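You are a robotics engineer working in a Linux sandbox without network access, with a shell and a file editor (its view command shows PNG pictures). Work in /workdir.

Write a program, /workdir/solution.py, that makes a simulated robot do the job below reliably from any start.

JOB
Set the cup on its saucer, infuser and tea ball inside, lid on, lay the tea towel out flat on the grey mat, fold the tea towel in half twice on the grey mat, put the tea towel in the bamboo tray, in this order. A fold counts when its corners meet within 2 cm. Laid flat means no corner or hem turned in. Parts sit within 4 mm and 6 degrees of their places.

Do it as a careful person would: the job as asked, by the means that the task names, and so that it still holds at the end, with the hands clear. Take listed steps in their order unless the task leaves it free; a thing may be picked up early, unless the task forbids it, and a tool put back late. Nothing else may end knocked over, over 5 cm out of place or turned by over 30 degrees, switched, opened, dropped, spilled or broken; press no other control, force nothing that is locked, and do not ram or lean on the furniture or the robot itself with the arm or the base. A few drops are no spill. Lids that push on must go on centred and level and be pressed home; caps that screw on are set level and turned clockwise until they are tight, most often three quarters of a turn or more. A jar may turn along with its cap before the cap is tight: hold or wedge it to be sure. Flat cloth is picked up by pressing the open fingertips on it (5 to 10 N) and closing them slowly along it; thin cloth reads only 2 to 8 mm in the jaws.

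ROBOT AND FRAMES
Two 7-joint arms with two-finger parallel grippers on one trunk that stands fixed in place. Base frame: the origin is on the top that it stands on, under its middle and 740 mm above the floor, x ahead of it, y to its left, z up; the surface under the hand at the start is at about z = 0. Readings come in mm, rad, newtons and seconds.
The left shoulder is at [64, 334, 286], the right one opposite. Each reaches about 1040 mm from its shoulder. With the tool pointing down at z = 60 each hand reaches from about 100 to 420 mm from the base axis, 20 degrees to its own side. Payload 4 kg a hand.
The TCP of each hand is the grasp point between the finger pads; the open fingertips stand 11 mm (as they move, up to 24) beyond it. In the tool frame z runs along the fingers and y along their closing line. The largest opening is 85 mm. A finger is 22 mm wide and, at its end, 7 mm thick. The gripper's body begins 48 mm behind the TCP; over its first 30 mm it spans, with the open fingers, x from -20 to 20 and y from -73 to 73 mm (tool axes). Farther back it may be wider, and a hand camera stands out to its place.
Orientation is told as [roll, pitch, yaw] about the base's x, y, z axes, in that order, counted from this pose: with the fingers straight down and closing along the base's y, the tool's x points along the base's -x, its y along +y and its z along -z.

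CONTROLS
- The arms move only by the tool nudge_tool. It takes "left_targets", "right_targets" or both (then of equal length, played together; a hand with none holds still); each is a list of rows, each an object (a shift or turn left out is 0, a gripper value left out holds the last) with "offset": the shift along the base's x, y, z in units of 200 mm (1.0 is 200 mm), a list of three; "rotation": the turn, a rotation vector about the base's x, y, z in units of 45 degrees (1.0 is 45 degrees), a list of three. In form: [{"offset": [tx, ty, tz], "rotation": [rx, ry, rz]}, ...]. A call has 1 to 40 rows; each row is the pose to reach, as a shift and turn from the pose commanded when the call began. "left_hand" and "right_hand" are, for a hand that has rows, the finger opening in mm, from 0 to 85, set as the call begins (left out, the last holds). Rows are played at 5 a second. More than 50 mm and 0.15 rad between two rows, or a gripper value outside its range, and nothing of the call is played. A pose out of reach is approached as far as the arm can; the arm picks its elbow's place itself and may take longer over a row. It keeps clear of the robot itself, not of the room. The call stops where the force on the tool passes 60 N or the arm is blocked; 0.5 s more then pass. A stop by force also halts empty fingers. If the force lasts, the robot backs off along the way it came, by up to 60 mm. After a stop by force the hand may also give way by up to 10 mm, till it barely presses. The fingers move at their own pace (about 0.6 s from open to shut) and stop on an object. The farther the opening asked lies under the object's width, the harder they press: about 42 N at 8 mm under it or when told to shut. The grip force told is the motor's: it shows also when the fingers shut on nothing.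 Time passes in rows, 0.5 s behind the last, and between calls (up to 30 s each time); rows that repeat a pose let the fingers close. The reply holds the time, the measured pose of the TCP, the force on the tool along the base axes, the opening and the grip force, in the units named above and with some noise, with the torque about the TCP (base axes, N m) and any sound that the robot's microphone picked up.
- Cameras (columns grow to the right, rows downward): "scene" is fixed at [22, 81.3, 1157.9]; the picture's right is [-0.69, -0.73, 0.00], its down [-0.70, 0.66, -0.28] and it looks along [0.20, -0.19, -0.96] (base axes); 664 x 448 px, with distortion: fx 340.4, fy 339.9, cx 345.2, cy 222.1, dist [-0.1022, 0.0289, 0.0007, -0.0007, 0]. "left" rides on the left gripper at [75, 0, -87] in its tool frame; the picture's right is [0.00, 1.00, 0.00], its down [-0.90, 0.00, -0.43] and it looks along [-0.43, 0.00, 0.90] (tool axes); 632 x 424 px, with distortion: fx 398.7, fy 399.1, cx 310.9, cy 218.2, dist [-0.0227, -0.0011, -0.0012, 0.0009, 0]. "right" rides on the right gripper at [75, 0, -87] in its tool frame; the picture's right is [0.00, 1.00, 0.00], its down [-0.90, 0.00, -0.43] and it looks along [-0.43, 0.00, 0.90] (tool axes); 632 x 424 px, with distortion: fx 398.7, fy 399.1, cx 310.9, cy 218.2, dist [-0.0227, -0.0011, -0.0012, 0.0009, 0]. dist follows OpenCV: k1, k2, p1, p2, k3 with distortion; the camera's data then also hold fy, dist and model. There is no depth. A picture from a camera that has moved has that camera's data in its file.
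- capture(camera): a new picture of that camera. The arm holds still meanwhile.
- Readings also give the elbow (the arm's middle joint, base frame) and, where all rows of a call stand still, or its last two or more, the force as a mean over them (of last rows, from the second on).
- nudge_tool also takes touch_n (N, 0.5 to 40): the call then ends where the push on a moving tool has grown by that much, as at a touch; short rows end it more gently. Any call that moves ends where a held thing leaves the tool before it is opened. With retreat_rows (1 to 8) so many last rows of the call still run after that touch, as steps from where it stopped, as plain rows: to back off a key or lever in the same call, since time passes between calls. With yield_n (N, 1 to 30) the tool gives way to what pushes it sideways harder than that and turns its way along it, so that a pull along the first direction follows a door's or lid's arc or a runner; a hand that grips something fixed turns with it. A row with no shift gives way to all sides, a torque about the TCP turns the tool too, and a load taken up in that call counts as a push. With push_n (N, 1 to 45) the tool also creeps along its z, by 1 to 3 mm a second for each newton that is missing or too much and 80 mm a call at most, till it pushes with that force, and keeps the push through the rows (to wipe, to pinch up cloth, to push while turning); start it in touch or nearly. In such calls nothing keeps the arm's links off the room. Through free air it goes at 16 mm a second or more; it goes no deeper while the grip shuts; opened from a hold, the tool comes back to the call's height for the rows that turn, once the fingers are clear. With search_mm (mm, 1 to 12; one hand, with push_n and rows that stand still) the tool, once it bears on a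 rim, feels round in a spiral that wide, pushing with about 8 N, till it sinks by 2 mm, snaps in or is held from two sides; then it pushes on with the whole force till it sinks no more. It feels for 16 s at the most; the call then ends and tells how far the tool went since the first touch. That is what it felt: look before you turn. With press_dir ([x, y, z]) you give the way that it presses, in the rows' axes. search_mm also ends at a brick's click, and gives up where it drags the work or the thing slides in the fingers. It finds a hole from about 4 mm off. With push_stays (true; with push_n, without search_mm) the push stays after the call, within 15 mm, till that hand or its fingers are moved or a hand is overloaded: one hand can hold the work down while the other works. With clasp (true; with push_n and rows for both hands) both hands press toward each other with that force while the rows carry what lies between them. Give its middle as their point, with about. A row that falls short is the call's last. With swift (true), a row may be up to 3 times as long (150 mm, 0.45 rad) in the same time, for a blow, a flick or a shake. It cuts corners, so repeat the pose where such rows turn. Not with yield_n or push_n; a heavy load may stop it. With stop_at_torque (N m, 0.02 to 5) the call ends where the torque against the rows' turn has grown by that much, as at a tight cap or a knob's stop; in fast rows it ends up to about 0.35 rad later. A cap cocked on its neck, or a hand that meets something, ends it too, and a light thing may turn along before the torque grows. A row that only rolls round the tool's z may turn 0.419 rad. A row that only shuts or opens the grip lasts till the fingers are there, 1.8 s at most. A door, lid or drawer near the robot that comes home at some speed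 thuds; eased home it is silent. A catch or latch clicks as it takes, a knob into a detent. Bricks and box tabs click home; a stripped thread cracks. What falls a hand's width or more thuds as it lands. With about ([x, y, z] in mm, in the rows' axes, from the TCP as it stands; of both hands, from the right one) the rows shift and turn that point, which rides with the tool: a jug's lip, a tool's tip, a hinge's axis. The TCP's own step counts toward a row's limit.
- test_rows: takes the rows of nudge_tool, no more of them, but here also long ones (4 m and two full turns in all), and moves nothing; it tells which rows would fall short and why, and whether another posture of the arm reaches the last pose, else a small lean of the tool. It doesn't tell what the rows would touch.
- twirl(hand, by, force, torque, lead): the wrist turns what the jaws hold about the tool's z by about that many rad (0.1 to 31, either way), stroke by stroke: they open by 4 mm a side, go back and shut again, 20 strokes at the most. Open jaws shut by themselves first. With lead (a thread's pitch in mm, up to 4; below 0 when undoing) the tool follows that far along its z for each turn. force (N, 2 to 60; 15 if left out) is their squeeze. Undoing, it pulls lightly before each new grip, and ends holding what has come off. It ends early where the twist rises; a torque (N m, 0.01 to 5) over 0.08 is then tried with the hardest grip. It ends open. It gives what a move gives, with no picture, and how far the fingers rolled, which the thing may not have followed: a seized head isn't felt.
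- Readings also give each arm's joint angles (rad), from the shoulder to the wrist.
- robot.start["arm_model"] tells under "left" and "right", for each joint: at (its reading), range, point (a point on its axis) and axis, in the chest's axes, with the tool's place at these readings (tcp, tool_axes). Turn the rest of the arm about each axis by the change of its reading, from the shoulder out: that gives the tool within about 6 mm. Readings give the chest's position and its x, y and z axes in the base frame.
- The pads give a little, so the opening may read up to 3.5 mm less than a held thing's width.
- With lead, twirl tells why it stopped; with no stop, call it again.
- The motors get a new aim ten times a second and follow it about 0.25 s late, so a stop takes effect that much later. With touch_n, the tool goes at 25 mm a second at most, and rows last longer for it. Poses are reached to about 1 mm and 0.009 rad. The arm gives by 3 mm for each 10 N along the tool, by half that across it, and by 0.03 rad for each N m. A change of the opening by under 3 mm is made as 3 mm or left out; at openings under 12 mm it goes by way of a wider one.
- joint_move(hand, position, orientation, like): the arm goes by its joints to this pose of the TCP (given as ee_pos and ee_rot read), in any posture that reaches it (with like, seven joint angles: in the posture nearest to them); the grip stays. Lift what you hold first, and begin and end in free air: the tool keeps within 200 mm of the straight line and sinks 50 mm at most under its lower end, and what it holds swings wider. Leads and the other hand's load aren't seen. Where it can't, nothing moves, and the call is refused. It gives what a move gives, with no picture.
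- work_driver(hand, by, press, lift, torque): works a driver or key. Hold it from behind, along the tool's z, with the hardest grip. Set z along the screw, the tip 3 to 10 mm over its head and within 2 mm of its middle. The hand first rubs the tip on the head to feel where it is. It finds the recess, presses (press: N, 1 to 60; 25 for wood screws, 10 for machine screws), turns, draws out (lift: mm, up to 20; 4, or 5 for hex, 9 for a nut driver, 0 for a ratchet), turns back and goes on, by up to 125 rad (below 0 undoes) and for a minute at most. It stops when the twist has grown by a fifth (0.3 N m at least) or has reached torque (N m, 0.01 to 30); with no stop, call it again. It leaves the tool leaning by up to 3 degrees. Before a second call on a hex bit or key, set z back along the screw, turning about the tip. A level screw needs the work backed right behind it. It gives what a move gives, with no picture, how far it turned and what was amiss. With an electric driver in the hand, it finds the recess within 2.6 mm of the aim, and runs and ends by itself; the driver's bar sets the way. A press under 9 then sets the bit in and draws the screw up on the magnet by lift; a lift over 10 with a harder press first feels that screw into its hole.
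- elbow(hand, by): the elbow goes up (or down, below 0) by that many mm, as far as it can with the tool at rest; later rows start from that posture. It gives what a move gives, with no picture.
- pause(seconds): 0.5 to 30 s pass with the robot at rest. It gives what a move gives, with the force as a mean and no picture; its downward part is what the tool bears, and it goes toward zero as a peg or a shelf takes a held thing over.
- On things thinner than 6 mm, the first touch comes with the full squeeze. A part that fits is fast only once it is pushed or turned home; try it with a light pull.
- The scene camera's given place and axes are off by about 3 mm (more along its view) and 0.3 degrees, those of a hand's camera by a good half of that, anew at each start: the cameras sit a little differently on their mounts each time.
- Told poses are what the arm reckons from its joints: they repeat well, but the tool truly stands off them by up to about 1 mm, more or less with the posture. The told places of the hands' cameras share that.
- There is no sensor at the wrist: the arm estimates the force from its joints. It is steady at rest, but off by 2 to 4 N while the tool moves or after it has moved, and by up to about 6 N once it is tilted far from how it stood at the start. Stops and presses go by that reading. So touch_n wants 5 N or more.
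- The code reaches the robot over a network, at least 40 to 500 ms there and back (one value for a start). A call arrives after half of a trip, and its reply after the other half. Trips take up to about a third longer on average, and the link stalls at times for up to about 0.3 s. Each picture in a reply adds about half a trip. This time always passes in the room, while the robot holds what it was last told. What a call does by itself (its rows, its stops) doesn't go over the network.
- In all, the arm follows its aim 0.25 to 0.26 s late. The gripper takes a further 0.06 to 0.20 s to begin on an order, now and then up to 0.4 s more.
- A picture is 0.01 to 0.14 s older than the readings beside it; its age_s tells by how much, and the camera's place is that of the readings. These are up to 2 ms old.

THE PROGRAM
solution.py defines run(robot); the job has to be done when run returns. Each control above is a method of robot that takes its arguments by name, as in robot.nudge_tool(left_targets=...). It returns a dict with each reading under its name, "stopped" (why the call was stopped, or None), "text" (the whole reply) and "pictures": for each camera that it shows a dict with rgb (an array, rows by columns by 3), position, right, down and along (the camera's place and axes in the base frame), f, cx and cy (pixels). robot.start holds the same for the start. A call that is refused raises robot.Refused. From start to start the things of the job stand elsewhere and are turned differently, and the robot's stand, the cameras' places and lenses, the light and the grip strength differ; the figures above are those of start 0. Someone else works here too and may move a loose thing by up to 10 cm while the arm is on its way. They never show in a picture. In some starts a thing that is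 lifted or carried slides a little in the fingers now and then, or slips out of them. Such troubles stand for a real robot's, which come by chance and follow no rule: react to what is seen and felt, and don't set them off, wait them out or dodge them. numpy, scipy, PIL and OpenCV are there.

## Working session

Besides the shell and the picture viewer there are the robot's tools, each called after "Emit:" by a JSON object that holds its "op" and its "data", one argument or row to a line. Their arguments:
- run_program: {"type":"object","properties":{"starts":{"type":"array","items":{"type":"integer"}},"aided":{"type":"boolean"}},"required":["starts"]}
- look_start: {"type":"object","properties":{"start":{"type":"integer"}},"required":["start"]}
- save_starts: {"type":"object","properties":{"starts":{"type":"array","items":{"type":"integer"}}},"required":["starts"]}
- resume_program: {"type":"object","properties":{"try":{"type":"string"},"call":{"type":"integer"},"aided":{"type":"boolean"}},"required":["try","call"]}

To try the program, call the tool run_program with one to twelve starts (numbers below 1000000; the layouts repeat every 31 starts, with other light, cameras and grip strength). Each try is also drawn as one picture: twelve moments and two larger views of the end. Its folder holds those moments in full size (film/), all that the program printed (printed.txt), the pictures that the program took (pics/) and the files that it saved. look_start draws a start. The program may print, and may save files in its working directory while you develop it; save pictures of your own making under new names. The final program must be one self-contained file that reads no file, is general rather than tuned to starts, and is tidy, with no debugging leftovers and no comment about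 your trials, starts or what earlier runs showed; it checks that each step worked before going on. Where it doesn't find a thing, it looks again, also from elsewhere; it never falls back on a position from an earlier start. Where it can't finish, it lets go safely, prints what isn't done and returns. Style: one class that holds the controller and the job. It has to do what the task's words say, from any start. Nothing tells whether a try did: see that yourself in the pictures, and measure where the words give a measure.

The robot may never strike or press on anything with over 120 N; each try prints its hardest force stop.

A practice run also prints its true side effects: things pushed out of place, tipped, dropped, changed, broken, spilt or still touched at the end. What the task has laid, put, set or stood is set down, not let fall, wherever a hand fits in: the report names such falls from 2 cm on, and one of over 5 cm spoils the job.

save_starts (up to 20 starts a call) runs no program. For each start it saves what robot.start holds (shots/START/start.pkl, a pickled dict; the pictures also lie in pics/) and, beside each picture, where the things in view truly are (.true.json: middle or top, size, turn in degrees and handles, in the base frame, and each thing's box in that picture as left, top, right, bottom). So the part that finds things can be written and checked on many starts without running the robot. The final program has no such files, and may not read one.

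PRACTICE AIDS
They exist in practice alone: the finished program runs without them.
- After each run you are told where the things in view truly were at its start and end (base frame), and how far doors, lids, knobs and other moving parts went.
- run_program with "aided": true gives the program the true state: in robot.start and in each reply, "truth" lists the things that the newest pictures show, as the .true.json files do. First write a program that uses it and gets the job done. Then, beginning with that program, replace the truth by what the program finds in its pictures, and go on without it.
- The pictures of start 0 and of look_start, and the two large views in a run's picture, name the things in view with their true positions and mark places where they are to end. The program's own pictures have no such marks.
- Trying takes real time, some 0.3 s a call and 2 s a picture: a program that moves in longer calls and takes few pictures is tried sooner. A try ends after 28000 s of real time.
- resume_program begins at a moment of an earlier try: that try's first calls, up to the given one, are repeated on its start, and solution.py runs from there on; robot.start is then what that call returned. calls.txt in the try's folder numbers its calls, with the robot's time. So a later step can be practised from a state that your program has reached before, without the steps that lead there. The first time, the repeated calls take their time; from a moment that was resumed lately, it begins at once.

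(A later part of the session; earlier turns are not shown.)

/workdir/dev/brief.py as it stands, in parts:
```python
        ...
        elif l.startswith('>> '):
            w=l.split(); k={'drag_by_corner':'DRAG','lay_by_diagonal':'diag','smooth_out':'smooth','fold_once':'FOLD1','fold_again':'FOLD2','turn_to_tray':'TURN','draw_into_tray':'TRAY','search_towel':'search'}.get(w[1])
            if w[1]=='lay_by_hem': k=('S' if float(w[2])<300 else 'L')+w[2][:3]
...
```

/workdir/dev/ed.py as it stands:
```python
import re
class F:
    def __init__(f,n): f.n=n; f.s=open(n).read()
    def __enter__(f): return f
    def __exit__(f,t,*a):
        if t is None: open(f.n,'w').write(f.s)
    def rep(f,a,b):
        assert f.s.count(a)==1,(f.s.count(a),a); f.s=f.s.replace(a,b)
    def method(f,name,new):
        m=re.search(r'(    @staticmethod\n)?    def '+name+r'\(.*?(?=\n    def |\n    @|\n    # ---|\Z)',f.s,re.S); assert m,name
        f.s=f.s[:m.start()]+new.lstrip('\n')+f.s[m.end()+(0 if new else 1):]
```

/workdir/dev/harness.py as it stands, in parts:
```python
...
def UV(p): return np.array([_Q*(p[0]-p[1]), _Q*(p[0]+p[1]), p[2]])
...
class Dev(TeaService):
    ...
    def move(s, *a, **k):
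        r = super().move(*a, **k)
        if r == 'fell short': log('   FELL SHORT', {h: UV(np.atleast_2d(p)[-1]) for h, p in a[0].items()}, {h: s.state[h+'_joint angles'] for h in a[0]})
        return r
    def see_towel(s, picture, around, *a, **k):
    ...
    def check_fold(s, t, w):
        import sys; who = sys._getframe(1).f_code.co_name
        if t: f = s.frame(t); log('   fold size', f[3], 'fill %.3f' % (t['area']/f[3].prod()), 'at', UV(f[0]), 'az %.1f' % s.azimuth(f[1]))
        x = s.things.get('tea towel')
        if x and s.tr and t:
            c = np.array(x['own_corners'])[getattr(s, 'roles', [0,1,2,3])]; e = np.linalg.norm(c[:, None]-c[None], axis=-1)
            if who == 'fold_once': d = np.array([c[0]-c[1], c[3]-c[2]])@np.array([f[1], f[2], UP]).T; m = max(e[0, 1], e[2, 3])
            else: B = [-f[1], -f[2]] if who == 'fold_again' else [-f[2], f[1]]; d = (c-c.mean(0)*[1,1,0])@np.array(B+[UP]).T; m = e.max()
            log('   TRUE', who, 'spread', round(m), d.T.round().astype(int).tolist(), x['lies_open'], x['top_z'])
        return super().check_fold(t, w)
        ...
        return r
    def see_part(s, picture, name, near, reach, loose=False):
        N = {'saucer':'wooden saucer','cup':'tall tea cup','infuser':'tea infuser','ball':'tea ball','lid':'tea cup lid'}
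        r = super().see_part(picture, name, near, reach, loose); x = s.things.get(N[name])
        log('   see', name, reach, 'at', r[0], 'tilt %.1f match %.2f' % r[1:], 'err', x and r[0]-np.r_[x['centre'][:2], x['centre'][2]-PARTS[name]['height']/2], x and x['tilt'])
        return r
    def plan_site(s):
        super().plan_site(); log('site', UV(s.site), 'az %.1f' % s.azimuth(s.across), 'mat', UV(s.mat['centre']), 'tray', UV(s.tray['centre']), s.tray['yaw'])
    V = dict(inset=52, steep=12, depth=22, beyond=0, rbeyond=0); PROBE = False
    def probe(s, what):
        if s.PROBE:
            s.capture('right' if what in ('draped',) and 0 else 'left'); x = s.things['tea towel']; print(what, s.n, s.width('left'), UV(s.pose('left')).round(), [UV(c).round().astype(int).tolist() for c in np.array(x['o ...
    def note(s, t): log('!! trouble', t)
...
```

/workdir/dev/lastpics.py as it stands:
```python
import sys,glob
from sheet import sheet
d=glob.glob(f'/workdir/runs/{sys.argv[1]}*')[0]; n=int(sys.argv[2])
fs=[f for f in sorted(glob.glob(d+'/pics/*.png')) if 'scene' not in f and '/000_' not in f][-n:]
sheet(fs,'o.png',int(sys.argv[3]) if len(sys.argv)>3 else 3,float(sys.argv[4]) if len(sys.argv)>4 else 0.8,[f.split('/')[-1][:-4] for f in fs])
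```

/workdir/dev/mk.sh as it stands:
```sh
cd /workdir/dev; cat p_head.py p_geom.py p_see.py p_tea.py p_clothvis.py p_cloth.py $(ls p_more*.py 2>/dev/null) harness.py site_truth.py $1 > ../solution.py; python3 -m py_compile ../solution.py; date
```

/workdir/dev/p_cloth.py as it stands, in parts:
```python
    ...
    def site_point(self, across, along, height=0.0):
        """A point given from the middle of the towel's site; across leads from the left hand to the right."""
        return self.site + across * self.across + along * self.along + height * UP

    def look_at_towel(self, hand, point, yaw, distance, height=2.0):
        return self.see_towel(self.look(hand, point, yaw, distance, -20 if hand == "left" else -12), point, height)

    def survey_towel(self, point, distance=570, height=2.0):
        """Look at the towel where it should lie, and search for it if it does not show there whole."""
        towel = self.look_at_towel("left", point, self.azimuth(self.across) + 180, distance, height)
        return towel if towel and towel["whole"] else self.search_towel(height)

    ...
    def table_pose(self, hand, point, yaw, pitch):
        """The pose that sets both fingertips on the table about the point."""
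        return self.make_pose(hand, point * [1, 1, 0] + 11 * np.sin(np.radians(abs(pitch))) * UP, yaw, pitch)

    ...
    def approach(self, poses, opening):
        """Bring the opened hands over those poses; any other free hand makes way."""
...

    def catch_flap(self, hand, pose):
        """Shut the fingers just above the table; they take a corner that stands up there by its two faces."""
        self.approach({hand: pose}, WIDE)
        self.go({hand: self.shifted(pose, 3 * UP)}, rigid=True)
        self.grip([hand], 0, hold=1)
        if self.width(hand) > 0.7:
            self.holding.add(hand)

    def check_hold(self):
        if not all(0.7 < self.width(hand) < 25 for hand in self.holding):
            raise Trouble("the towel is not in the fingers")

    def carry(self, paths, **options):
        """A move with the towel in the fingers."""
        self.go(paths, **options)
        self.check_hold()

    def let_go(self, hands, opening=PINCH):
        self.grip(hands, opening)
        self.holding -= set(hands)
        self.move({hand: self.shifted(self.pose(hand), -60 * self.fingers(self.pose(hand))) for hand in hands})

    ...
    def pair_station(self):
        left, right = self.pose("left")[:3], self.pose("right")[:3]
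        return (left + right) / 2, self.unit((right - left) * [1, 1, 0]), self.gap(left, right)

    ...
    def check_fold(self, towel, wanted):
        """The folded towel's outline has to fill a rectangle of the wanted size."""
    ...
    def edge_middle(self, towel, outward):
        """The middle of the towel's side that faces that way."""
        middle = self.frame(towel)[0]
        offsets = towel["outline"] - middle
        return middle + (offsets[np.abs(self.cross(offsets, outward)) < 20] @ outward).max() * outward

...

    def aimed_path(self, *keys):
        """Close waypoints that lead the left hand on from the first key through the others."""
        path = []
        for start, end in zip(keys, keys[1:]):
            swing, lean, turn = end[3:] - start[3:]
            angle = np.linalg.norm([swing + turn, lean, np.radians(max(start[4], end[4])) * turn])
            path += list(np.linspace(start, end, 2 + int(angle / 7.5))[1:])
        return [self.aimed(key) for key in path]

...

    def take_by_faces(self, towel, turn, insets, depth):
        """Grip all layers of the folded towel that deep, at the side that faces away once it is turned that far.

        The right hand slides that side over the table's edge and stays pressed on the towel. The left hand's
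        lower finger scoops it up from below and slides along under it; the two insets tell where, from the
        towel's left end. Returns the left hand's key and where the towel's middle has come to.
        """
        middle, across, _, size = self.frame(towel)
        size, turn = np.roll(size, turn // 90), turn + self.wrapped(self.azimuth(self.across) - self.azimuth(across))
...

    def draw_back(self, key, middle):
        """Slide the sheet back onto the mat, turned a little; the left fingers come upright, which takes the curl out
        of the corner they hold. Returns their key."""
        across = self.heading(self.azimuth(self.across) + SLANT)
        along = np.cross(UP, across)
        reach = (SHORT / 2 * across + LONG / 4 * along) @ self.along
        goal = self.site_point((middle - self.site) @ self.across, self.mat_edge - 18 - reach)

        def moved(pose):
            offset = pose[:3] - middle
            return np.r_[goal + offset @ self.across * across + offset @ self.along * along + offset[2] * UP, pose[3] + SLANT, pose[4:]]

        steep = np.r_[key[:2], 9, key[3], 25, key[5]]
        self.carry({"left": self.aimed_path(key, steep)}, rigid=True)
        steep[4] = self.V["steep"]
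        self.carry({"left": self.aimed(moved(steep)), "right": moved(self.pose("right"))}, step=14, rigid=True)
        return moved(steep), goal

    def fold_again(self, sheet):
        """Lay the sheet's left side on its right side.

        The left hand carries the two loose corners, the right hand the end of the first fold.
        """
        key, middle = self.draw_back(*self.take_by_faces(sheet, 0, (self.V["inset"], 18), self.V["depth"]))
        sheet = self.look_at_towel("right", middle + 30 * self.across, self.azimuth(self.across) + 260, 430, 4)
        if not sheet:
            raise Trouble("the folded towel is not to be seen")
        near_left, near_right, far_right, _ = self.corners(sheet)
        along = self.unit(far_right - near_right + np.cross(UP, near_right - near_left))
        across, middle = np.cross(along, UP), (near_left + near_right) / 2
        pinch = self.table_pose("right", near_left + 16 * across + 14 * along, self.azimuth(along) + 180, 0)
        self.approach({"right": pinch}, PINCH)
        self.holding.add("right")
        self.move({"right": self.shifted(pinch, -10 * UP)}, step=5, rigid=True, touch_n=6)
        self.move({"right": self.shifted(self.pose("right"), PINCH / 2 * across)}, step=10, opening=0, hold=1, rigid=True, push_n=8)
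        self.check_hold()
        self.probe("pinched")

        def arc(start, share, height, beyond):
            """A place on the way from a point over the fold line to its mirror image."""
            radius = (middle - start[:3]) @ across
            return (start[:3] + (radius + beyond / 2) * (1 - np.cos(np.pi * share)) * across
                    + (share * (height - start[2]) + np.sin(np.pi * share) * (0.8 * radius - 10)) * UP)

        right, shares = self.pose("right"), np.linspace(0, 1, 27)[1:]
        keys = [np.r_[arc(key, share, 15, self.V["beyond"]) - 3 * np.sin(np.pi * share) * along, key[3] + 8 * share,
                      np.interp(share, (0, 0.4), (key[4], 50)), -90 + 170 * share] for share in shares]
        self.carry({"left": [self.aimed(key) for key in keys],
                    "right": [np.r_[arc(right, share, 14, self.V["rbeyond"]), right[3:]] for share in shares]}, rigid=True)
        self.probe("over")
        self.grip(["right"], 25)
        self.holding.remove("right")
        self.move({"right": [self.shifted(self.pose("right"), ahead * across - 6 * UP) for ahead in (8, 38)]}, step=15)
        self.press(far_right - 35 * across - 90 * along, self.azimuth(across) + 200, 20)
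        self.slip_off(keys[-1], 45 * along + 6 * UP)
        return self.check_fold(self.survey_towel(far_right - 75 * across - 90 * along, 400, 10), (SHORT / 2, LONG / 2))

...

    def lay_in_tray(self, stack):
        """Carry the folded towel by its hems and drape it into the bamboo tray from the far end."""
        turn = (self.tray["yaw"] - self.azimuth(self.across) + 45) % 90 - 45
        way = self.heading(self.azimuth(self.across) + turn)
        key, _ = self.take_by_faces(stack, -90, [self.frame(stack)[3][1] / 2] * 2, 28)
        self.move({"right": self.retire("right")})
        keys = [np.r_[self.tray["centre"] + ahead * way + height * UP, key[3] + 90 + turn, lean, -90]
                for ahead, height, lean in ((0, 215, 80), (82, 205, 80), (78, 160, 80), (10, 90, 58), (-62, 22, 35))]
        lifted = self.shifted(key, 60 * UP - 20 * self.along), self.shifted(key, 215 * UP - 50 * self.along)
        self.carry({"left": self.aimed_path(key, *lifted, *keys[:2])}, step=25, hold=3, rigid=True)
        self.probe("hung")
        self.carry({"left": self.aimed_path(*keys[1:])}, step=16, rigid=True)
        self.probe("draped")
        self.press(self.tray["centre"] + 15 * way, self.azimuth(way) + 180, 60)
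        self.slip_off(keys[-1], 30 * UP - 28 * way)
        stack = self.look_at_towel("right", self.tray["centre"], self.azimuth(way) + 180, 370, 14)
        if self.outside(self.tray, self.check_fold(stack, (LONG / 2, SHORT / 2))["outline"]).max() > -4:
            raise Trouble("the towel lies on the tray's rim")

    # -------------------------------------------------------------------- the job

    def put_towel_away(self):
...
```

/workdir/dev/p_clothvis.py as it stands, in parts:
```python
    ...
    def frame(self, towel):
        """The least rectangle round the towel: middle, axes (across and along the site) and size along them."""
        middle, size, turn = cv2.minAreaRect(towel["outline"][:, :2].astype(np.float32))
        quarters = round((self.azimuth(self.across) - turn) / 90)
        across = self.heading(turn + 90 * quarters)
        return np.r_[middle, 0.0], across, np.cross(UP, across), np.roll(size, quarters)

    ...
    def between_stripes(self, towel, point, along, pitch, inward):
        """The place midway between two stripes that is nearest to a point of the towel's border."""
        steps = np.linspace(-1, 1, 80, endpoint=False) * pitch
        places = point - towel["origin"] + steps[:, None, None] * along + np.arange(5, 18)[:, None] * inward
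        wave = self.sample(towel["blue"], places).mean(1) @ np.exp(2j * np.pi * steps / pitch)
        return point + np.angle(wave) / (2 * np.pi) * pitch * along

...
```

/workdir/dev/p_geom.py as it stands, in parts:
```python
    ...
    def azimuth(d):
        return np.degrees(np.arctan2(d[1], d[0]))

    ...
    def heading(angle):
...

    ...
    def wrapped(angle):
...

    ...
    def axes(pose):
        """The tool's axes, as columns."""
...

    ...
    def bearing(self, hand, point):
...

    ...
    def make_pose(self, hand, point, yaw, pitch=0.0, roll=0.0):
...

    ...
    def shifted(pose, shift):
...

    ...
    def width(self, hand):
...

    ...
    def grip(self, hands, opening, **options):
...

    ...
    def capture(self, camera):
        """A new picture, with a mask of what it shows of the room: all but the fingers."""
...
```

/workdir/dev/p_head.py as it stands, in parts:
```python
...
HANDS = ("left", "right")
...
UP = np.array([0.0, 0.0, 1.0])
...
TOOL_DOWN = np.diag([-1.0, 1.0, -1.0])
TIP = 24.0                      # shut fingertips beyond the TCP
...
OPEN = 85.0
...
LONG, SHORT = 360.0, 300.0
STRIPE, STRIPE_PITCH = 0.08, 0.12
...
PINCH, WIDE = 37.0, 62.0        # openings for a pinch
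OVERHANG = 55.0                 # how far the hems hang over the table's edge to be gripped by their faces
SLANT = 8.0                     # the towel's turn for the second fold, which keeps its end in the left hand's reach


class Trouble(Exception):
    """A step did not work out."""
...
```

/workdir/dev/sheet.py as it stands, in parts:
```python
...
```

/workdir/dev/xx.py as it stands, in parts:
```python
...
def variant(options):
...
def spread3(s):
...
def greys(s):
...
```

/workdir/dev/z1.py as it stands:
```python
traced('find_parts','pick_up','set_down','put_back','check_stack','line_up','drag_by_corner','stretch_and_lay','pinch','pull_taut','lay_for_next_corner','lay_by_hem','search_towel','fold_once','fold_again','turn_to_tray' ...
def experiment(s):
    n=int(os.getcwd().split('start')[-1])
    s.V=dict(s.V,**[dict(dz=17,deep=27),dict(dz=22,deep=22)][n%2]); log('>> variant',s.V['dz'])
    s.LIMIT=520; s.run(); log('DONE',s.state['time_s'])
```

View /workdir/dev/o.png

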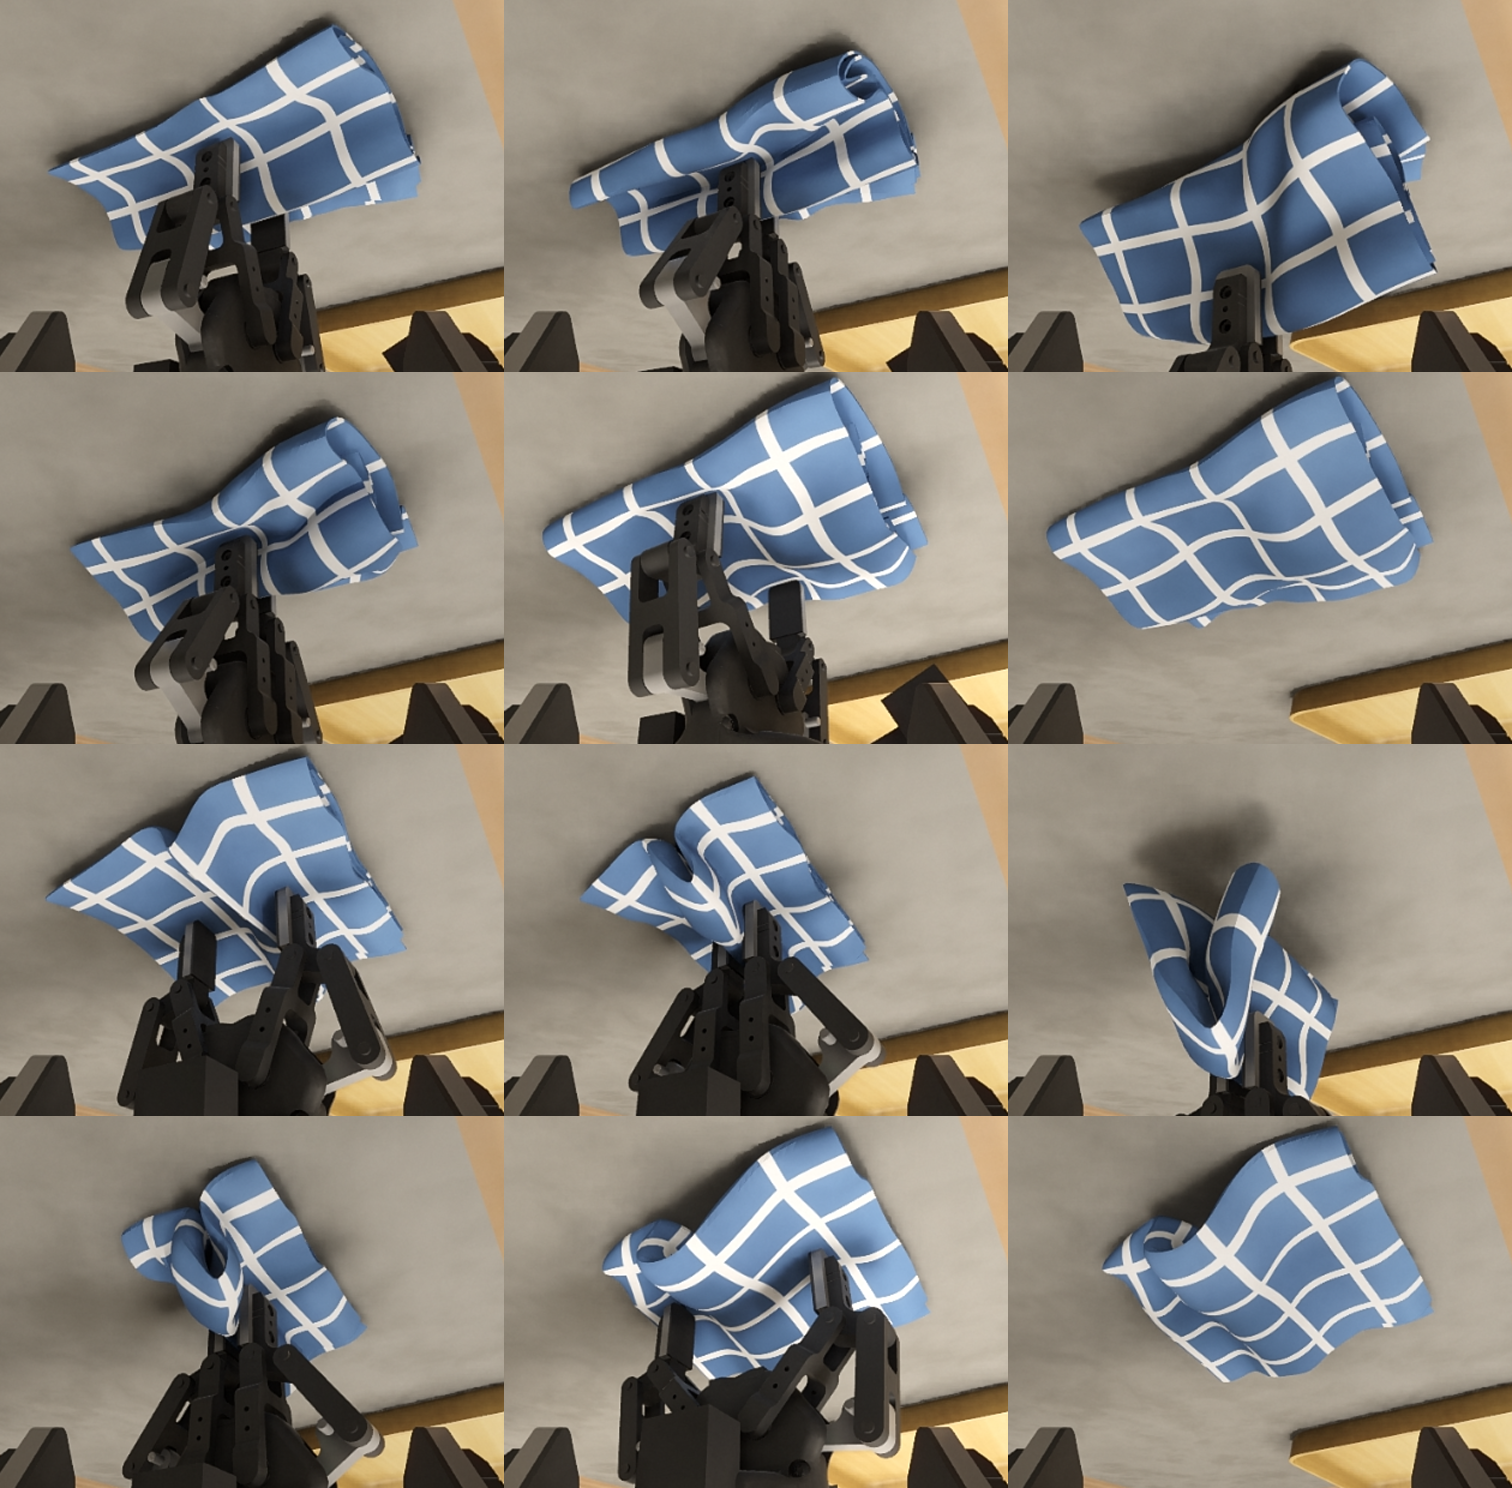

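```bash
cd /workdir/dev; cat > e2.py <<'E'
from ed import F
with F('p_geom.py') as f:
    f.method('pose','''    def describe(self, tip, turn, rough):
        """The pose for a place and a rotation from the tool's zero, with the yaw that is nearest to a rough one."""
        x, y, z, w = turn.as_quat()
        yaw = 2 * np.degrees(np.arctan2(z, w))
        lean = (Rotation.from_euler("z", -yaw, degrees=True) * turn).as_rotvec(degrees=True)
        return np.r_[tip, rough + self.wrapped(yaw - rough), -lean[1], lean[0]]

    def pose(self, hand):
        turn = Rotation.from_euler("xyz", self.state[hand + "_ee_rot"])
        tip = np.array(self.state[hand + "_ee_pos"]) - TIP * turn.apply(UP)
        wound = np.degrees(self.state[hand + "_joint angles"][6]) * (1 if hand == "right" else -1)
        return self.describe(tip, turn, self.bearing(hand, tip) + 180 + wound)
''')
with F('p_head.py') as f:
    f.rep('''OVERHANG = 55.0                 # how far the hems hang over the table's edge to be gripped by their faces
SLANT = 8.0                     # the towel's turn for the second fold, which keeps its end in the left hand's reach
''','''SLOWLY = (85, 76, 68, 58, 48, 36, 22, 0)        # openings by which several layers are gathered
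''')
with F('p_cloth.py') as f:
    for m in ('aimed','aimed_path','press','take_by_faces','draw_back','slip_off'): f.method(m,'')
    f.rep('''    def catch_flap(''','''    def gather(self, poses):
        """Press the wide-open fingertips on the folded towel and shut them slowly, so that all its layers rise."""
        self.approach(poses, OPEN)
        for hand, pose in poses.items():
            self.holding.add(hand)
            self.move({hand: self.shifted(pose, -25 * UP)}, step=5, rigid=True, touch_n=5)
        self.probe("pressed")
        for opening in SLOWLY[1:]:
            self.grip(poses, opening, push_n=self.V["push"])
            if opening in (48, 0): self.probe(opening)
        self.check_hold()

    def catch_flap(''')
    f.method('fold_again','''    def fold_again(self, sheet):
        """Lift the folded sheet by its middle line, give it a quarter turn and lay the two halves down together."""
        _, across, along, _ = self.frame(sheet)
        corners, poses = self.corners(sheet), {}
        for hand, side, inward, depth, pitch in zip(HANDS, (corners[2:], corners[:2]), (-along, along), (27, 20), (-24, -14)):
            middle = self.between_stripes(sheet, side.mean(0), across, STRIPE_PITCH * SHORT, inward)
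            poses[hand] = self.table_pose(hand, middle + depth * inward, self.azimuth(-inward), pitch)
        self.gather(poses)
        middle, direction, _ = self.pair_station()
        turn = self.wrapped(self.azimuth(self.across) - self.azimuth(direction))
        poses = {hand: self.pose(hand) for hand in HANDS}

        def course(*keys):
            """Both hands move as one, by keys of a place, a share of the turn and a tilt."""
            paths = {hand: [] for hand in HANDS}
            for (place, share, tilt), hand in product(keys, HANDS):
                motion = Rotation.from_rotvec(tilt * self.across, degrees=True) * Rotation.from_euler("z", share * turn, degrees=True)
                paths[hand].append(self.describe(place + motion.apply(poses[hand][:3] - middle),
                                                 motion * Rotation.from_matrix(self.axes(poses[hand]) @ TOOL_DOWN),
                                                 poses[hand][3] + share * turn))
            return paths

        above, outside = middle + 135 * UP, self.site_point(0, 265, 140)
        self.carry(course(*[(above + share * (outside - above), share, 0) for share in np.linspace(0, 1, 7)],
                          (self.site_point(0, 265, 105), 1, 0)), step=25, hold=2, rigid=True)
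        self.probe("hang")
        self.carry(course(*[(self.site_point(0, *place), 1, tilt)
                            for *place, tilt in ((160, 76, 10), (65, 20, 35), (35, 14, 40))]), step=20, rigid=True)
        self.probe("laid")
        self.let_go(HANDS, 22)
        return self.check_fold(self.survey_towel(self.site_point(0, 70), 400, 10), (LONG / 2, SHORT / 2))
''')
    f.method('lay_in_tray','''    def lay_in_tray(self, stack):
        """Gather the folded towel near its first fold and draw it low over the tray's rim, with its hems trailing."""
        _, across, along, _ = self.frame(stack)
        way = self.heading(self.azimuth(across) + (self.tray["yaw"] - self.azimuth(across) + 45) % 90 - 45)
        pose = self.table_pose("right", self.edge_middle(stack, across) - self.V["inset"] * across, self.azimuth(across) - 90, 0)
        self.gather({"right": pose})
        course = [self.make_pose("right", self.tray["centre"] + ahead * way + height * UP, self.azimuth(way) - 90)
                  for ahead, height in ((-160, 60), (-75, 60), (-20, 38), (25, 20))]
        self.carry({"right": [self.shifted(pose, 60 * UP), *course[:2]]}, step=15)
        self.probe("rim")
        self.carry({"right": course[2:]}, step=15)
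        self.probe("in")
        self.move({"right": self.shifted(course[-1], -30 * UP)}, step=4, rigid=True, touch_n=5)
        for opening in SLOWLY[-2::-1]:
            self.move({"right": self.shifted(self.pose("right"), 1.5 * way)}, opening=opening, rigid=True, push_n=6)
        self.probe("open")
        self.let_go(["right"], OPEN)
        stack = self.look_at_towel("right", self.tray["centre"], self.azimuth(way) - 90, 370, 14)
        if self.outside(self.tray, self.check_fold(stack, (LONG / 2, SHORT / 2))["outline"]).max() > -4:
            raise Trouble("the towel lies on the tray's rim")
''')
with F('harness.py') as f:
    f.rep("V = dict(inset=52, steep=12, depth=22, beyond=0, rbeyond=0)","V = dict(inset=56, push=10)")
    f.rep("""s.capture('right' if what in ('draped',) and 0 else 'left'); x = s.things['tea towel']; print(what, s.n, s.width('left'), UV(s.pose('left')).round(),""","""s.capture('left' if 'left' in s.holding else 'right'); x = s.things['tea towel']; print(what, s.n, *[f"{h[0]}{s.width(h)} {UV(s.pose(h)).round()}" for h in sorted(s.holding)],""")
    f.rep("B = [-f[1], -f[2]] if who == 'fold_again' else [-f[2], f[1]]; d","B = [f[1], -f[2]]; d")
    f.rep("'turn_to_tray','draw_into_tray'","'lay_in_tray'")
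E
python3 e2.py; sed -i "s/'turn_to_tray':'TURN','draw_into_tray':'TRAY'/'lay_in_tray':'TRAY'/" brief.py; cat > xg.py <<'E'
def experiment(s):
    greys(s); s.V=dict(s.V,**variant([dict()])); s.PROBE=True
    t=s.see_towel(s.capture('left'),s.site_point(0,85),6)
    t=s.fold_again(t); print(s.n,spread3(s),s.frame(t)[3])
    s.lay_in_tray(t); print(s.n,spread3(s))
E
cat xlib2.py xg.py > xx.py; bash mk.sh xx.py; echo 0 > counter
```

```text
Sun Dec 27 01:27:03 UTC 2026Traceback (most recent call last):
  File "/workdir/dev/e2.py", line 93, in <module>
    f.rep("'turn_to_tray','draw_into_tray'","'lay_in_tray'")
    ~~~~~^^^^^^^^^^^^^^^^^^^^^^^^^^^^^^^^^^^^^^^^^^^^^^^^^^^
  File "/workdir/dev/ed.py", line 8, in rep
    assert f.s.count(a)==1,(f.s.count(a),a); f.s=f.s.replace(a,b)
           ^^^^^^^^^^^^^^^
AssertionError: (0, "'turn_to_tray','draw_into_tray'")
```

Emit:
{"op": "resume_program", "data": {
  "try": "061_start1",
  "call": 71,
  "aided": true
}}

```text
start 1: the program ran to its end; ended at 189 s after 7 calls; force stops 0; side effects: blue towel is still touched; picture: runs/115_start1/film.png
truly, at the start (base frame, mm): wooden saucer middle [117.0, -133.0, 8.0], turned -60.0 degrees; tall tea cup middle [160.0, 39.0, 39.0], turned 42.0 degrees; tea infuser middle [99.0, 108.0, 29.0], turned 42.0 degrees; tea ball middle [170.0, 171.0, 16.0], turned 42.0 degrees; tea cup lid middle [231.0, 103.0, 19.0], turned 42.0 degrees; tea towel middle [531.0, -667.0, 18.0], its own corners [[549.0, -780.0, 1.0], [497.0, -696.0, 3.0], [507.0, -511.0, 1.0], [498.0, -713.0, 6.0]], 20% lying open; grey mat top [300.0, -223.0, 0.0], turned 135.0 degrees; towel basket top [629.0, -344.0, 4.0], turned 134.0 degrees; bamboo tray middle [629.0, -344.0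, 14.0], turned 134.0 degrees
truly, at the end (base frame, mm): wooden saucer middle [117.0, -133.0, 8.0], turned -60.0 degrees; tall tea cup middle [160.0, 39.0, 39.0], turned 42.0 degrees; tea infuser middle [99.0, 108.0, 29.0], turned 42.0 degrees; tea ball middle [170.0, 171.0, 16.0], turned 42.0 degrees; tea cup lid middle [231.0, 103.0, 19.0], turned 42.0 degrees; tea towel middle [423.0, -138.0, 2.0], its own corners [[379.0, 26.0, 2.0], [586.0, -182.0, 2.0], [587.0, -187.0, 1.0], [379.0, 25.0, 1.0]], 52% lying open; towel basket top [629.0, -344.0, 4.0], turned 134.0 degrees; bamboo tray middle [629.0, -344.0, 14.0], turned 134.0 degrees; black tray middle [164.0, 103.0, 7.0], turned 132.0 degrees
variant {}
pressed 7 85.1 [394. 262.  -5.] [[250, 286, 2], [543, 286, 2], [547, 283, 1], [250, 286, 1]]
EXC in(t); print(s.n,spread3(s),s.frame(t)[3])
  File "solution.py", line 1217, in fold_again
    self.gather(poses)
    ~~~~~~~~~~~^^^^^^^
  File "solution.py", line 899, in gather
    self.grip(poses, opening, push_n=self.V["push"])
                                     ~~~~~~^^^^^^^^
KeyError: 'push'
```

```bash
cd /workdir/dev; cat > e3.py <<'E'
from ed import F
with F('harness.py') as f:
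    f.rep("V = dict(inset=52, steep=12, depth=22, beyond=0, rbeyond=0)","V = dict(inset=56, push=10)")
    f.rep("""s.capture('right' if what in ('draped',) and 0 else 'left'); x = s.things['tea towel']; print(what, s.n, s.width('left'), UV(s.pose('left')).round(),""","""s.capture('left' if 'left' in s.holding else 'right'); x = s.things['tea towel']; print(what, s.n, *[f"{h[0]}{s.width(h)} {UV(s.pose(h)).round()}" for h in sorted(s.holding)],""")
    f.rep("B = [-f[1], -f[2]] if who == 'fold_again' else [-f[2], f[1]]; d","B = [f[1], -f[2]]; d")
with F('z1.py') as f:
    f.rep("'turn_to_tray','draw_into_tray'","'lay_in_tray'")
E
python3 e3.py;  bash mk.sh xx.py; echo 0 > counter
```

```text
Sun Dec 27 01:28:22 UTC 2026
```

Emit:
{"op": "resume_program", "data": {
  "try": "061_start1",
  "call": 71,
  "aided": true
}}

```text
start 1: the program ran to its end; ended at 277 s after 58 calls; force stops 0; side effects: none; picture: runs/116_start1/film.png
truly, at the start (base frame, mm): wooden saucer middle [117.0, -133.0, 8.0], turned -60.0 degrees; tall tea cup middle [160.0, 39.0, 39.0], turned 42.0 degrees; tea infuser middle [99.0, 108.0, 29.0], turned 42.0 degrees; tea ball middle [170.0, 171.0, 16.0], turned 42.0 degrees; tea cup lid middle [231.0, 103.0, 19.0], turned 42.0 degrees; tea towel middle [531.0, -667.0, 18.0], its own corners [[549.0, -780.0, 1.0], [497.0, -696.0, 3.0], [507.0, -511.0, 1.0], [498.0, -713.0, 6.0]], 20% lying open; grey mat top [300.0, -223.0, 0.0], turned 135.0 degrees; towel basket top [629.0, -344.0, 4.0], turned 134.0 degrees; bamboo tray middle [629.0, -344.0, 14.0], turned 134.0 degrees
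truly, at the end (base frame, mm): wooden saucer middle [117.0, -133.0, 8.0], turned -60.0 degrees; tall tea cup middle [160.0, 39.0, 39.0], turned 42.0 degrees; tea infuser middle [99.0, 108.0, 29.0], turned 42.0 degrees; tea ball middle [170.0, 171.0, 16.0], turned 42.0 degrees; tea cup lid middle [231.0, 103.0, 19.0], turned 42.0 degrees; tea towel middle [634.0, -354.0, 14.0], its own corners [[615.0, -260.0, 5.0], [628.0, -252.0, 7.0], [640.0, -249.0, 5.0], [612.0, -261.0, 7.0]], 22% lying open; grey mat top [300.0, -223.0, 0.0], turned 135.0 degrees; towel basket top [629.0, -344.0, 4.0], turned 134.0 degrees; bamboo tray middle [629.0, -344.0, 14.0], turned 134.0 degrees; black tray middle [164.0, 103.0, 7.0], turned 132.0 degrees
variant {}
pressed 7 l85.1 [394. 262.  -5.] r85.1 [397. 132.  -9.] [[249, 287, 2], [543, 286, 2], [547, 283, 1], [250, 286, 1]]
48 12 l49.6 [395. 261.   4.] r49.6 [397. 133.   1.] [[268, 288, 2], [528, 284, 2], [532, 282, 1], [271, 286, 1]]
0 16 l10.4 [396. 263.   7.] r8.8 [398. 132.   5.] [[286, 286, 2], [497, 281, 2], [518, 278, 1], [288, 285, 1]]
hang 18 l4.8 [329. 394.  98.] r4.5 [461. 392.  99.] [[309, 374, -4], [315, 402, -11], [317, 385, -26], [320, 385, -11]]
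laid 20 l4.8 [331. 162.  16.] r4.5 [462. 164.  13.] [[308, 262, 1], [310, 271, 5], [313, 285, 1], [309, 264, 2]]
25 ('spread 25 3d 25', [[308, 262, 1], [310, 272, 5], [313, 286, 1], [308, 264, 2]]) [175.9 159.4]
pressed 31 r85.1 [426. 204.  -9.] [[308, 262, 1], [310, 272, 5], [313, 286, 1], [308, 264, 2]]
48 36 r49.9 [425. 207.  -0.] [[323, 264, 1], [326, 274, 6], [329, 288, 1], [325, 267, 2]]
0 40 r7.2 [425. 208.   4.] [[341, 267, 2], [346, 271, 5], [349, 286, 1], [342, 269, 3]]
rim 42 r5.6 [613. 199.  54.] [[542, 250, 3], [546, 264, 24], [549, 274, 21], [537, 249, 19]]
in 44 r5.6 [714. 201.  20.] [[624, 250, 6], [637, 265, 9], [640, 275, 5], [628, 247, 9]]
open 53 r85.1 [723. 201.  -3.] [[619, 251, 5], [622, 266, 7], [629, 276, 5], [617, 248, 7]]
EXC ~~~~~~~~~~^^^^^^^^^^^^^^^^^^^^^^^^^^^^^^
  File "solution.py", line 1358, in check_fold
    return super().check_fold(t, w)
           ~~~~~~~~~~~~~~~~~~^^^^^^
  File "solution.py", line 1180, in check_fold
    raise Trouble("the fold came out crooked")
<run_path>.Trouble: the fold came out crooked
```

```bash
cd /workdir/dev; grep -E "fold size|TRUE" ../runs/116*/log.txt; python3 lastpics.py 116 13 4 0.7
```

```text
   fold size [175.9 159.4] fill 0.931 at [394.4 205.9   0. ] az -47.4
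   TRUE fold_again spread 25 [[-2, 0, 3, -1], [9, -1, -15, 7], [1, 5, 1, 2]] 0.26 22.0
   fold size [159.2 160.3] fill 0.851 at [702.4 200.8   0. ] az -42.7
   TRUE lay_in_tray spread 31 [[-3, 1, 8, -5], [9, -5, -16, 12], [5, 7, 5, 7]] 0.22 41.0
```

View /workdir/dev/o.png

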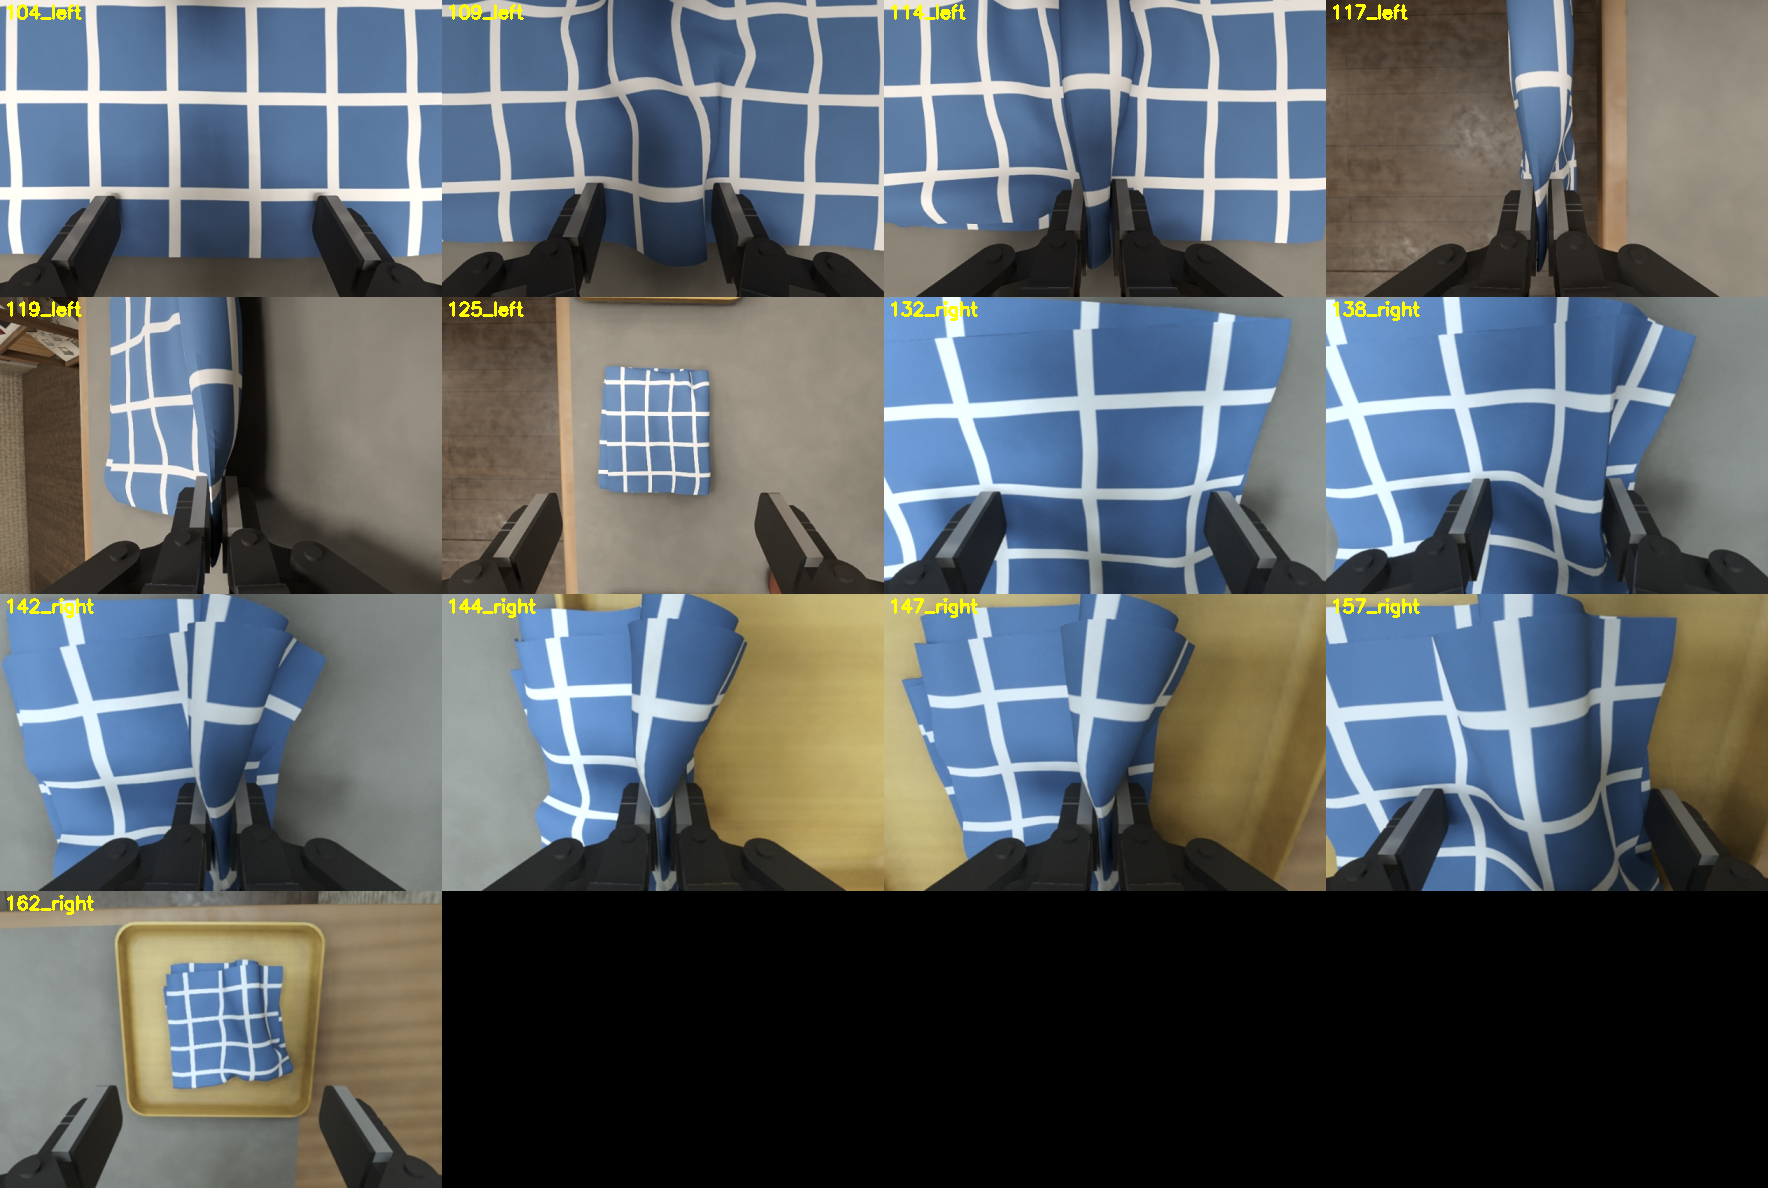

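```bash
cd /workdir/dev; cat > e4.py <<'E'
from ed import F
with F('p_cloth.py') as f:
    f.rep('''        self.approach(poses, OPEN)
        for hand, pose in poses.items():
            self.holding.add(hand)
            self.move({hand: self.shifted(pose, -25 * UP)}, step=5, rigid=True, touch_n=5)
        self.probe("pressed")
        for opening in SLOWLY[1:]:
            self.grip(poses, opening, push_n=self.V["push"])
            if opening in (48, 0): self.probe(opening)
''','''        self.approach(poses, self.V["steps"][0])
        for hand, pose in poses.items():
            self.holding.add(hand)
            self.move({hand: self.shifted(pose, -25 * UP)}, step=5, rigid=True, touch_n=5)
        if self.V["pre"]: self.grip(poses, None, push_n=self.V["push"], hold=3)
        for opening in self.V["steps"][1:]:
            self.grip(poses, opening, push_n=self.V["push"])
            if opening in (36, 0): self.probe(opening)
''')
    f.rep("(105), 1, 0)" if 0 else "(self.site_point(0, 265, 105), 1, 0)), step=25","(self.site_point(0, 265, 147 - self.V['steps'][0] / 2), 1, 0)), step=25")
with F('harness.py') as f:
    f.rep("V = dict(inset=56, push=10)","V = dict(inset=68, push=10, pre=0, steps=SLOWLY)")
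E
python3 e4.py; cat > xg.py <<'E'
def experiment(s):
    greys(s); s.V=dict(s.V,**variant([dict(push=22,pre=1),dict(push=10,steps=(66,58,48,36,22,0)),dict(push=5,steps=(85,78,72,66,60,54,48,42,36,30,24,18,0))])); s.PROBE=True
    t=s.see_towel(s.capture('left'),s.site_point(0,85),6)
    t=s.fold_again(t); print(s.n,spread3(s),s.frame(t)[3])
E
cat xlib2.py xg.py > xx.py; bash mk.sh xx.py; echo 0 > counter
```

```text
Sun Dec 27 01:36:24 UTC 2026
```

Emit:
{"op": "resume_program", "data": {
  "try": "061_start1",
  "call": 71,
  "aided": true
}}

```text
start 1: the program ran to its end; ended at 228 s after 16 calls; force stops 0; side effects: blue towel is still touched; picture: runs/117_start1/film.png
truly, at the start (base frame, mm): wooden saucer middle [117.0, -133.0, 8.0], turned -60.0 degrees; tall tea cup middle [160.0, 39.0, 39.0], turned 42.0 degrees; tea infuser middle [99.0, 108.0, 29.0], turned 42.0 degrees; tea ball middle [170.0, 171.0, 16.0], turned 42.0 degrees; tea cup lid middle [231.0, 103.0, 19.0], turned 42.0 degrees; tea towel middle [531.0, -667.0, 18.0], its own corners [[549.0, -780.0, 1.0], [497.0, -696.0, 3.0], [507.0, -511.0, 1.0], [498.0, -713.0, 6.0]], 20% lying open; grey mat top [300.0, -223.0, 0.0], turned 135.0 degrees; towel basket top [629.0, -344.0, 4.0], turned 134.0 degrees; bamboo tray middle [629.0, -344.0, 14.0], turned 134.0 degrees
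truly, at the end (base frame, mm): wooden saucer middle [117.0, -133.0, 8.0], turned -60.0 degrees; tall tea cup middle [160.0, 39.0, 39.0], turned 42.0 degrees; tea infuser middle [99.0, 108.0, 29.0], turned 42.0 degrees; tea ball middle [170.0, 171.0, 16.0], turned 42.0 degrees; tea cup lid middle [231.0, 103.0, 19.0], turned 42.0 degrees; tea towel middle [424.0, -140.0, 6.0], its own corners [[413.0, -1.0, 3.0], [562.0, -162.0, 2.0], [563.0, -167.0, 1.0], [411.0, -2.0, 1.0]], 38% lying open; towel basket top [629.0, -344.0, 4.0], turned 134.0 degrees; bamboo tray middle [629.0, -344.0, 14.0], turned 134.0 degrees; black tray middle [164.0, 103.0, 7.0], turned 132.0 degrees
variant {'push': 22, 'pre': 1}
36 13 l88.0 [399. 247. -31.] r88.0 [397. 142. -35.] [[293, 291, 2], [512, 283, 2], [516, 280, 1], [292, 289, 1]]
0 16 l88.0 [399. 247. -31.] r88.0 [397. 142. -35.] [[293, 291, 3], [512, 283, 2], [516, 280, 1], [292, 289, 1]]
EXC 7, in fold_again
    self.gather(poses)
    ~~~~~~~~~~~^^^^^^^
  File "solution.py", line 901, in gather
    self.check_hold()
    ~~~~~~~~~~~~~~~^^
  File "solution.py", line 913, in check_hold
    raise Trouble("the towel is not in the fingers")
<run_path>.Trouble: the towel is not in the fingers
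```

Emit:
{"op": "resume_program", "data": {
  "try": "061_start1",
  "call": 71,
  "aided": true
}}

```text
start 1: the program ran to its end; ended at 225 s after 22 calls; force stops 0; side effects: none; picture: runs/118_start1/film.png
truly, at the start (base frame, mm): wooden saucer middle [117.0, -133.0, 8.0], turned -60.0 degrees; tall tea cup middle [160.0, 39.0, 39.0], turned 42.0 degrees; tea infuser middle [99.0, 108.0, 29.0], turned 42.0 degrees; tea ball middle [170.0, 171.0, 16.0], turned 42.0 degrees; tea cup lid middle [231.0, 103.0, 19.0], turned 42.0 degrees; tea towel middle [531.0, -667.0, 18.0], its own corners [[549.0, -780.0, 1.0], [497.0, -696.0, 3.0], [507.0, -511.0, 1.0], [498.0, -713.0, 6.0]], 20% lying open; grey mat top [300.0, -223.0, 0.0], turned 135.0 degrees; towel basket top [629.0, -344.0, 4.0], turned 134.0 degrees; bamboo tray middle [629.0, -344.0, 14.0], turned 134.0 degrees
truly, at the end (base frame, mm): wooden saucer middle [117.0, -133.0, 8.0], turned -60.0 degrees; tall tea cup middle [160.0, 39.0, 39.0], turned 42.0 degrees; tea infuser middle [99.0, 108.0, 29.0], turned 42.0 degrees; tea ball middle [170.0, 171.0, 16.0], turned 42.0 degrees; tea towel middle [434.0, -121.0, 4.0], its own corners [[414.0, -22.0, 2.0], [407.0, -12.0, 1.0], [444.0, -1.0, 1.0], [423.0, -22.0, 1.0]], 30% lying open; grey mat top [300.0, -223.0, 0.0], turned 135.0 degrees; towel basket top [629.0, -344.0, 4.0], turned 134.0 degrees; bamboo tray middle [629.0, -344.0, 14.0], turned 134.0 degrees; black tray middle [164.0, 103.0, 7.0], turned 132.0 degrees
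variant {'push': 10, 'steps': (66, 58, 48, 36, 22, 0)}
36 10 l36.5 [397. 260.   5.] r37.1 [396. 133.   3.] [[267, 290, 2], [532, 283, 2], [536, 280, 1], [269, 288, 1]]
0 13 l5.1 [395. 260.   6.] r8.0 [396. 133.   4.] [[281, 288, 2], [517, 279, 2], [530, 275, 1], [279, 286, 1]]
hang 15 l4.5 [331. 394. 108.] r4.8 [461. 392. 109.] [[310, 383, -8], [305, 422, -10], [320, 395, -46], [319, 392, -18]]
laid 17 l4.5 [332. 164.  15.] r4.0 [460. 165.  13.] [[308, 277, 2], [296, 279, 1], [315, 313, 1], [315, 284, 1]]
EXC ^^^^^^^^^^^^^^^^^^^^^^^^^^^^^^^^^^^^^^^^
  File "solution.py", line 1358, in check_fold
    return super().check_fold(t, w)
           ~~~~~~~~~~~~~~~~~~^^^^^^
  File "solution.py", line 1180, in check_fold
    raise Trouble("the fold came out crooked")
<run_path>.Trouble: the fold came out crooked
```

Emit:
{"op": "resume_program", "data": {
  "try": "061_start1",
  "call": 71,
  "aided": true
}}

```text
start 1: the program ran to its end; ended at 233 s after 29 calls; force stops 0; side effects: none; picture: runs/119_start1/film.png
truly, at the start (base frame, mm): wooden saucer middle [117.0, -133.0, 8.0], turned -60.0 degrees; tall tea cup middle [160.0, 39.0, 39.0], turned 42.0 degrees; tea infuser middle [99.0, 108.0, 29.0], turned 42.0 degrees; tea ball middle [170.0, 171.0, 16.0], turned 42.0 degrees; tea cup lid middle [231.0, 103.0, 19.0], turned 42.0 degrees; tea towel middle [531.0, -667.0, 18.0], its own corners [[549.0, -780.0, 1.0], [497.0, -696.0, 3.0], [507.0, -511.0, 1.0], [498.0, -713.0, 6.0]], 20% lying open; grey mat top [300.0, -223.0, 0.0], turned 135.0 degrees; towel basket top [629.0, -344.0, 4.0], turned 134.0 degrees; bamboo tray middle [629.0, -344.0, 14.0], turned 134.0 degrees
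truly, at the end (base frame, mm): wooden saucer middle [117.0, -133.0, 8.0], turned -60.0 degrees; tall tea cup middle [160.0, 39.0, 39.0], turned 42.0 degrees; tea infuser middle [99.0, 108.0, 29.0], turned 42.0 degrees; tea ball middle [170.0, 171.0, 16.0], turned 42.0 degrees; tea towel middle [422.0, -133.0, 5.0], its own corners [[405.0, -30.0, 1.0], [412.0, -27.0, 6.0], [422.0, -20.0, 1.0], [409.0, -29.0, 2.0]], 27% lying open; grey mat top [300.0, -223.0, 0.0], turned 135.0 degrees; towel basket top [629.0, -344.0, 4.0], turned 134.0 degrees; bamboo tray middle [629.0, -344.0, 14.0], turned 134.0 degrees; black tray middle [164.0, 103.0, 7.0], turned 132.0 degrees
variant {'push': 5, 'steps': (85, 78, 72, 66, 60, 54, 48, 42, 36, 30, 24, 18, 0)}
36 15 l36.0 [396. 264.   6.] r36.8 [397. 131.   3.] [[274, 288, 2], [521, 285, 2], [525, 282, 1], [276, 288, 1]]
0 20 l5.1 [396. 264.   8.] r8.3 [397. 130.   5.] [[293, 289, 2], [498, 283, 3], [510, 279, 1], [294, 288, 1]]
hang 22 l5.1 [327. 393. 101.] r4.8 [462. 392. 101.] [[306, 380, -3], [315, 405, -9], [315, 390, -24], [313, 389, -9]]
laid 24 l5.1 [329. 163.  15.] r4.8 [463. 164.  13.] [[308, 265, 1], [310, 272, 6], [313, 284, 1], [310, 269, 2]]
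29 ('spread 20 3d 20', [[308, 265, 1], [310, 272, 6], [313, 284, 1], [310, 269, 2]]) [178.4 155.7]
```

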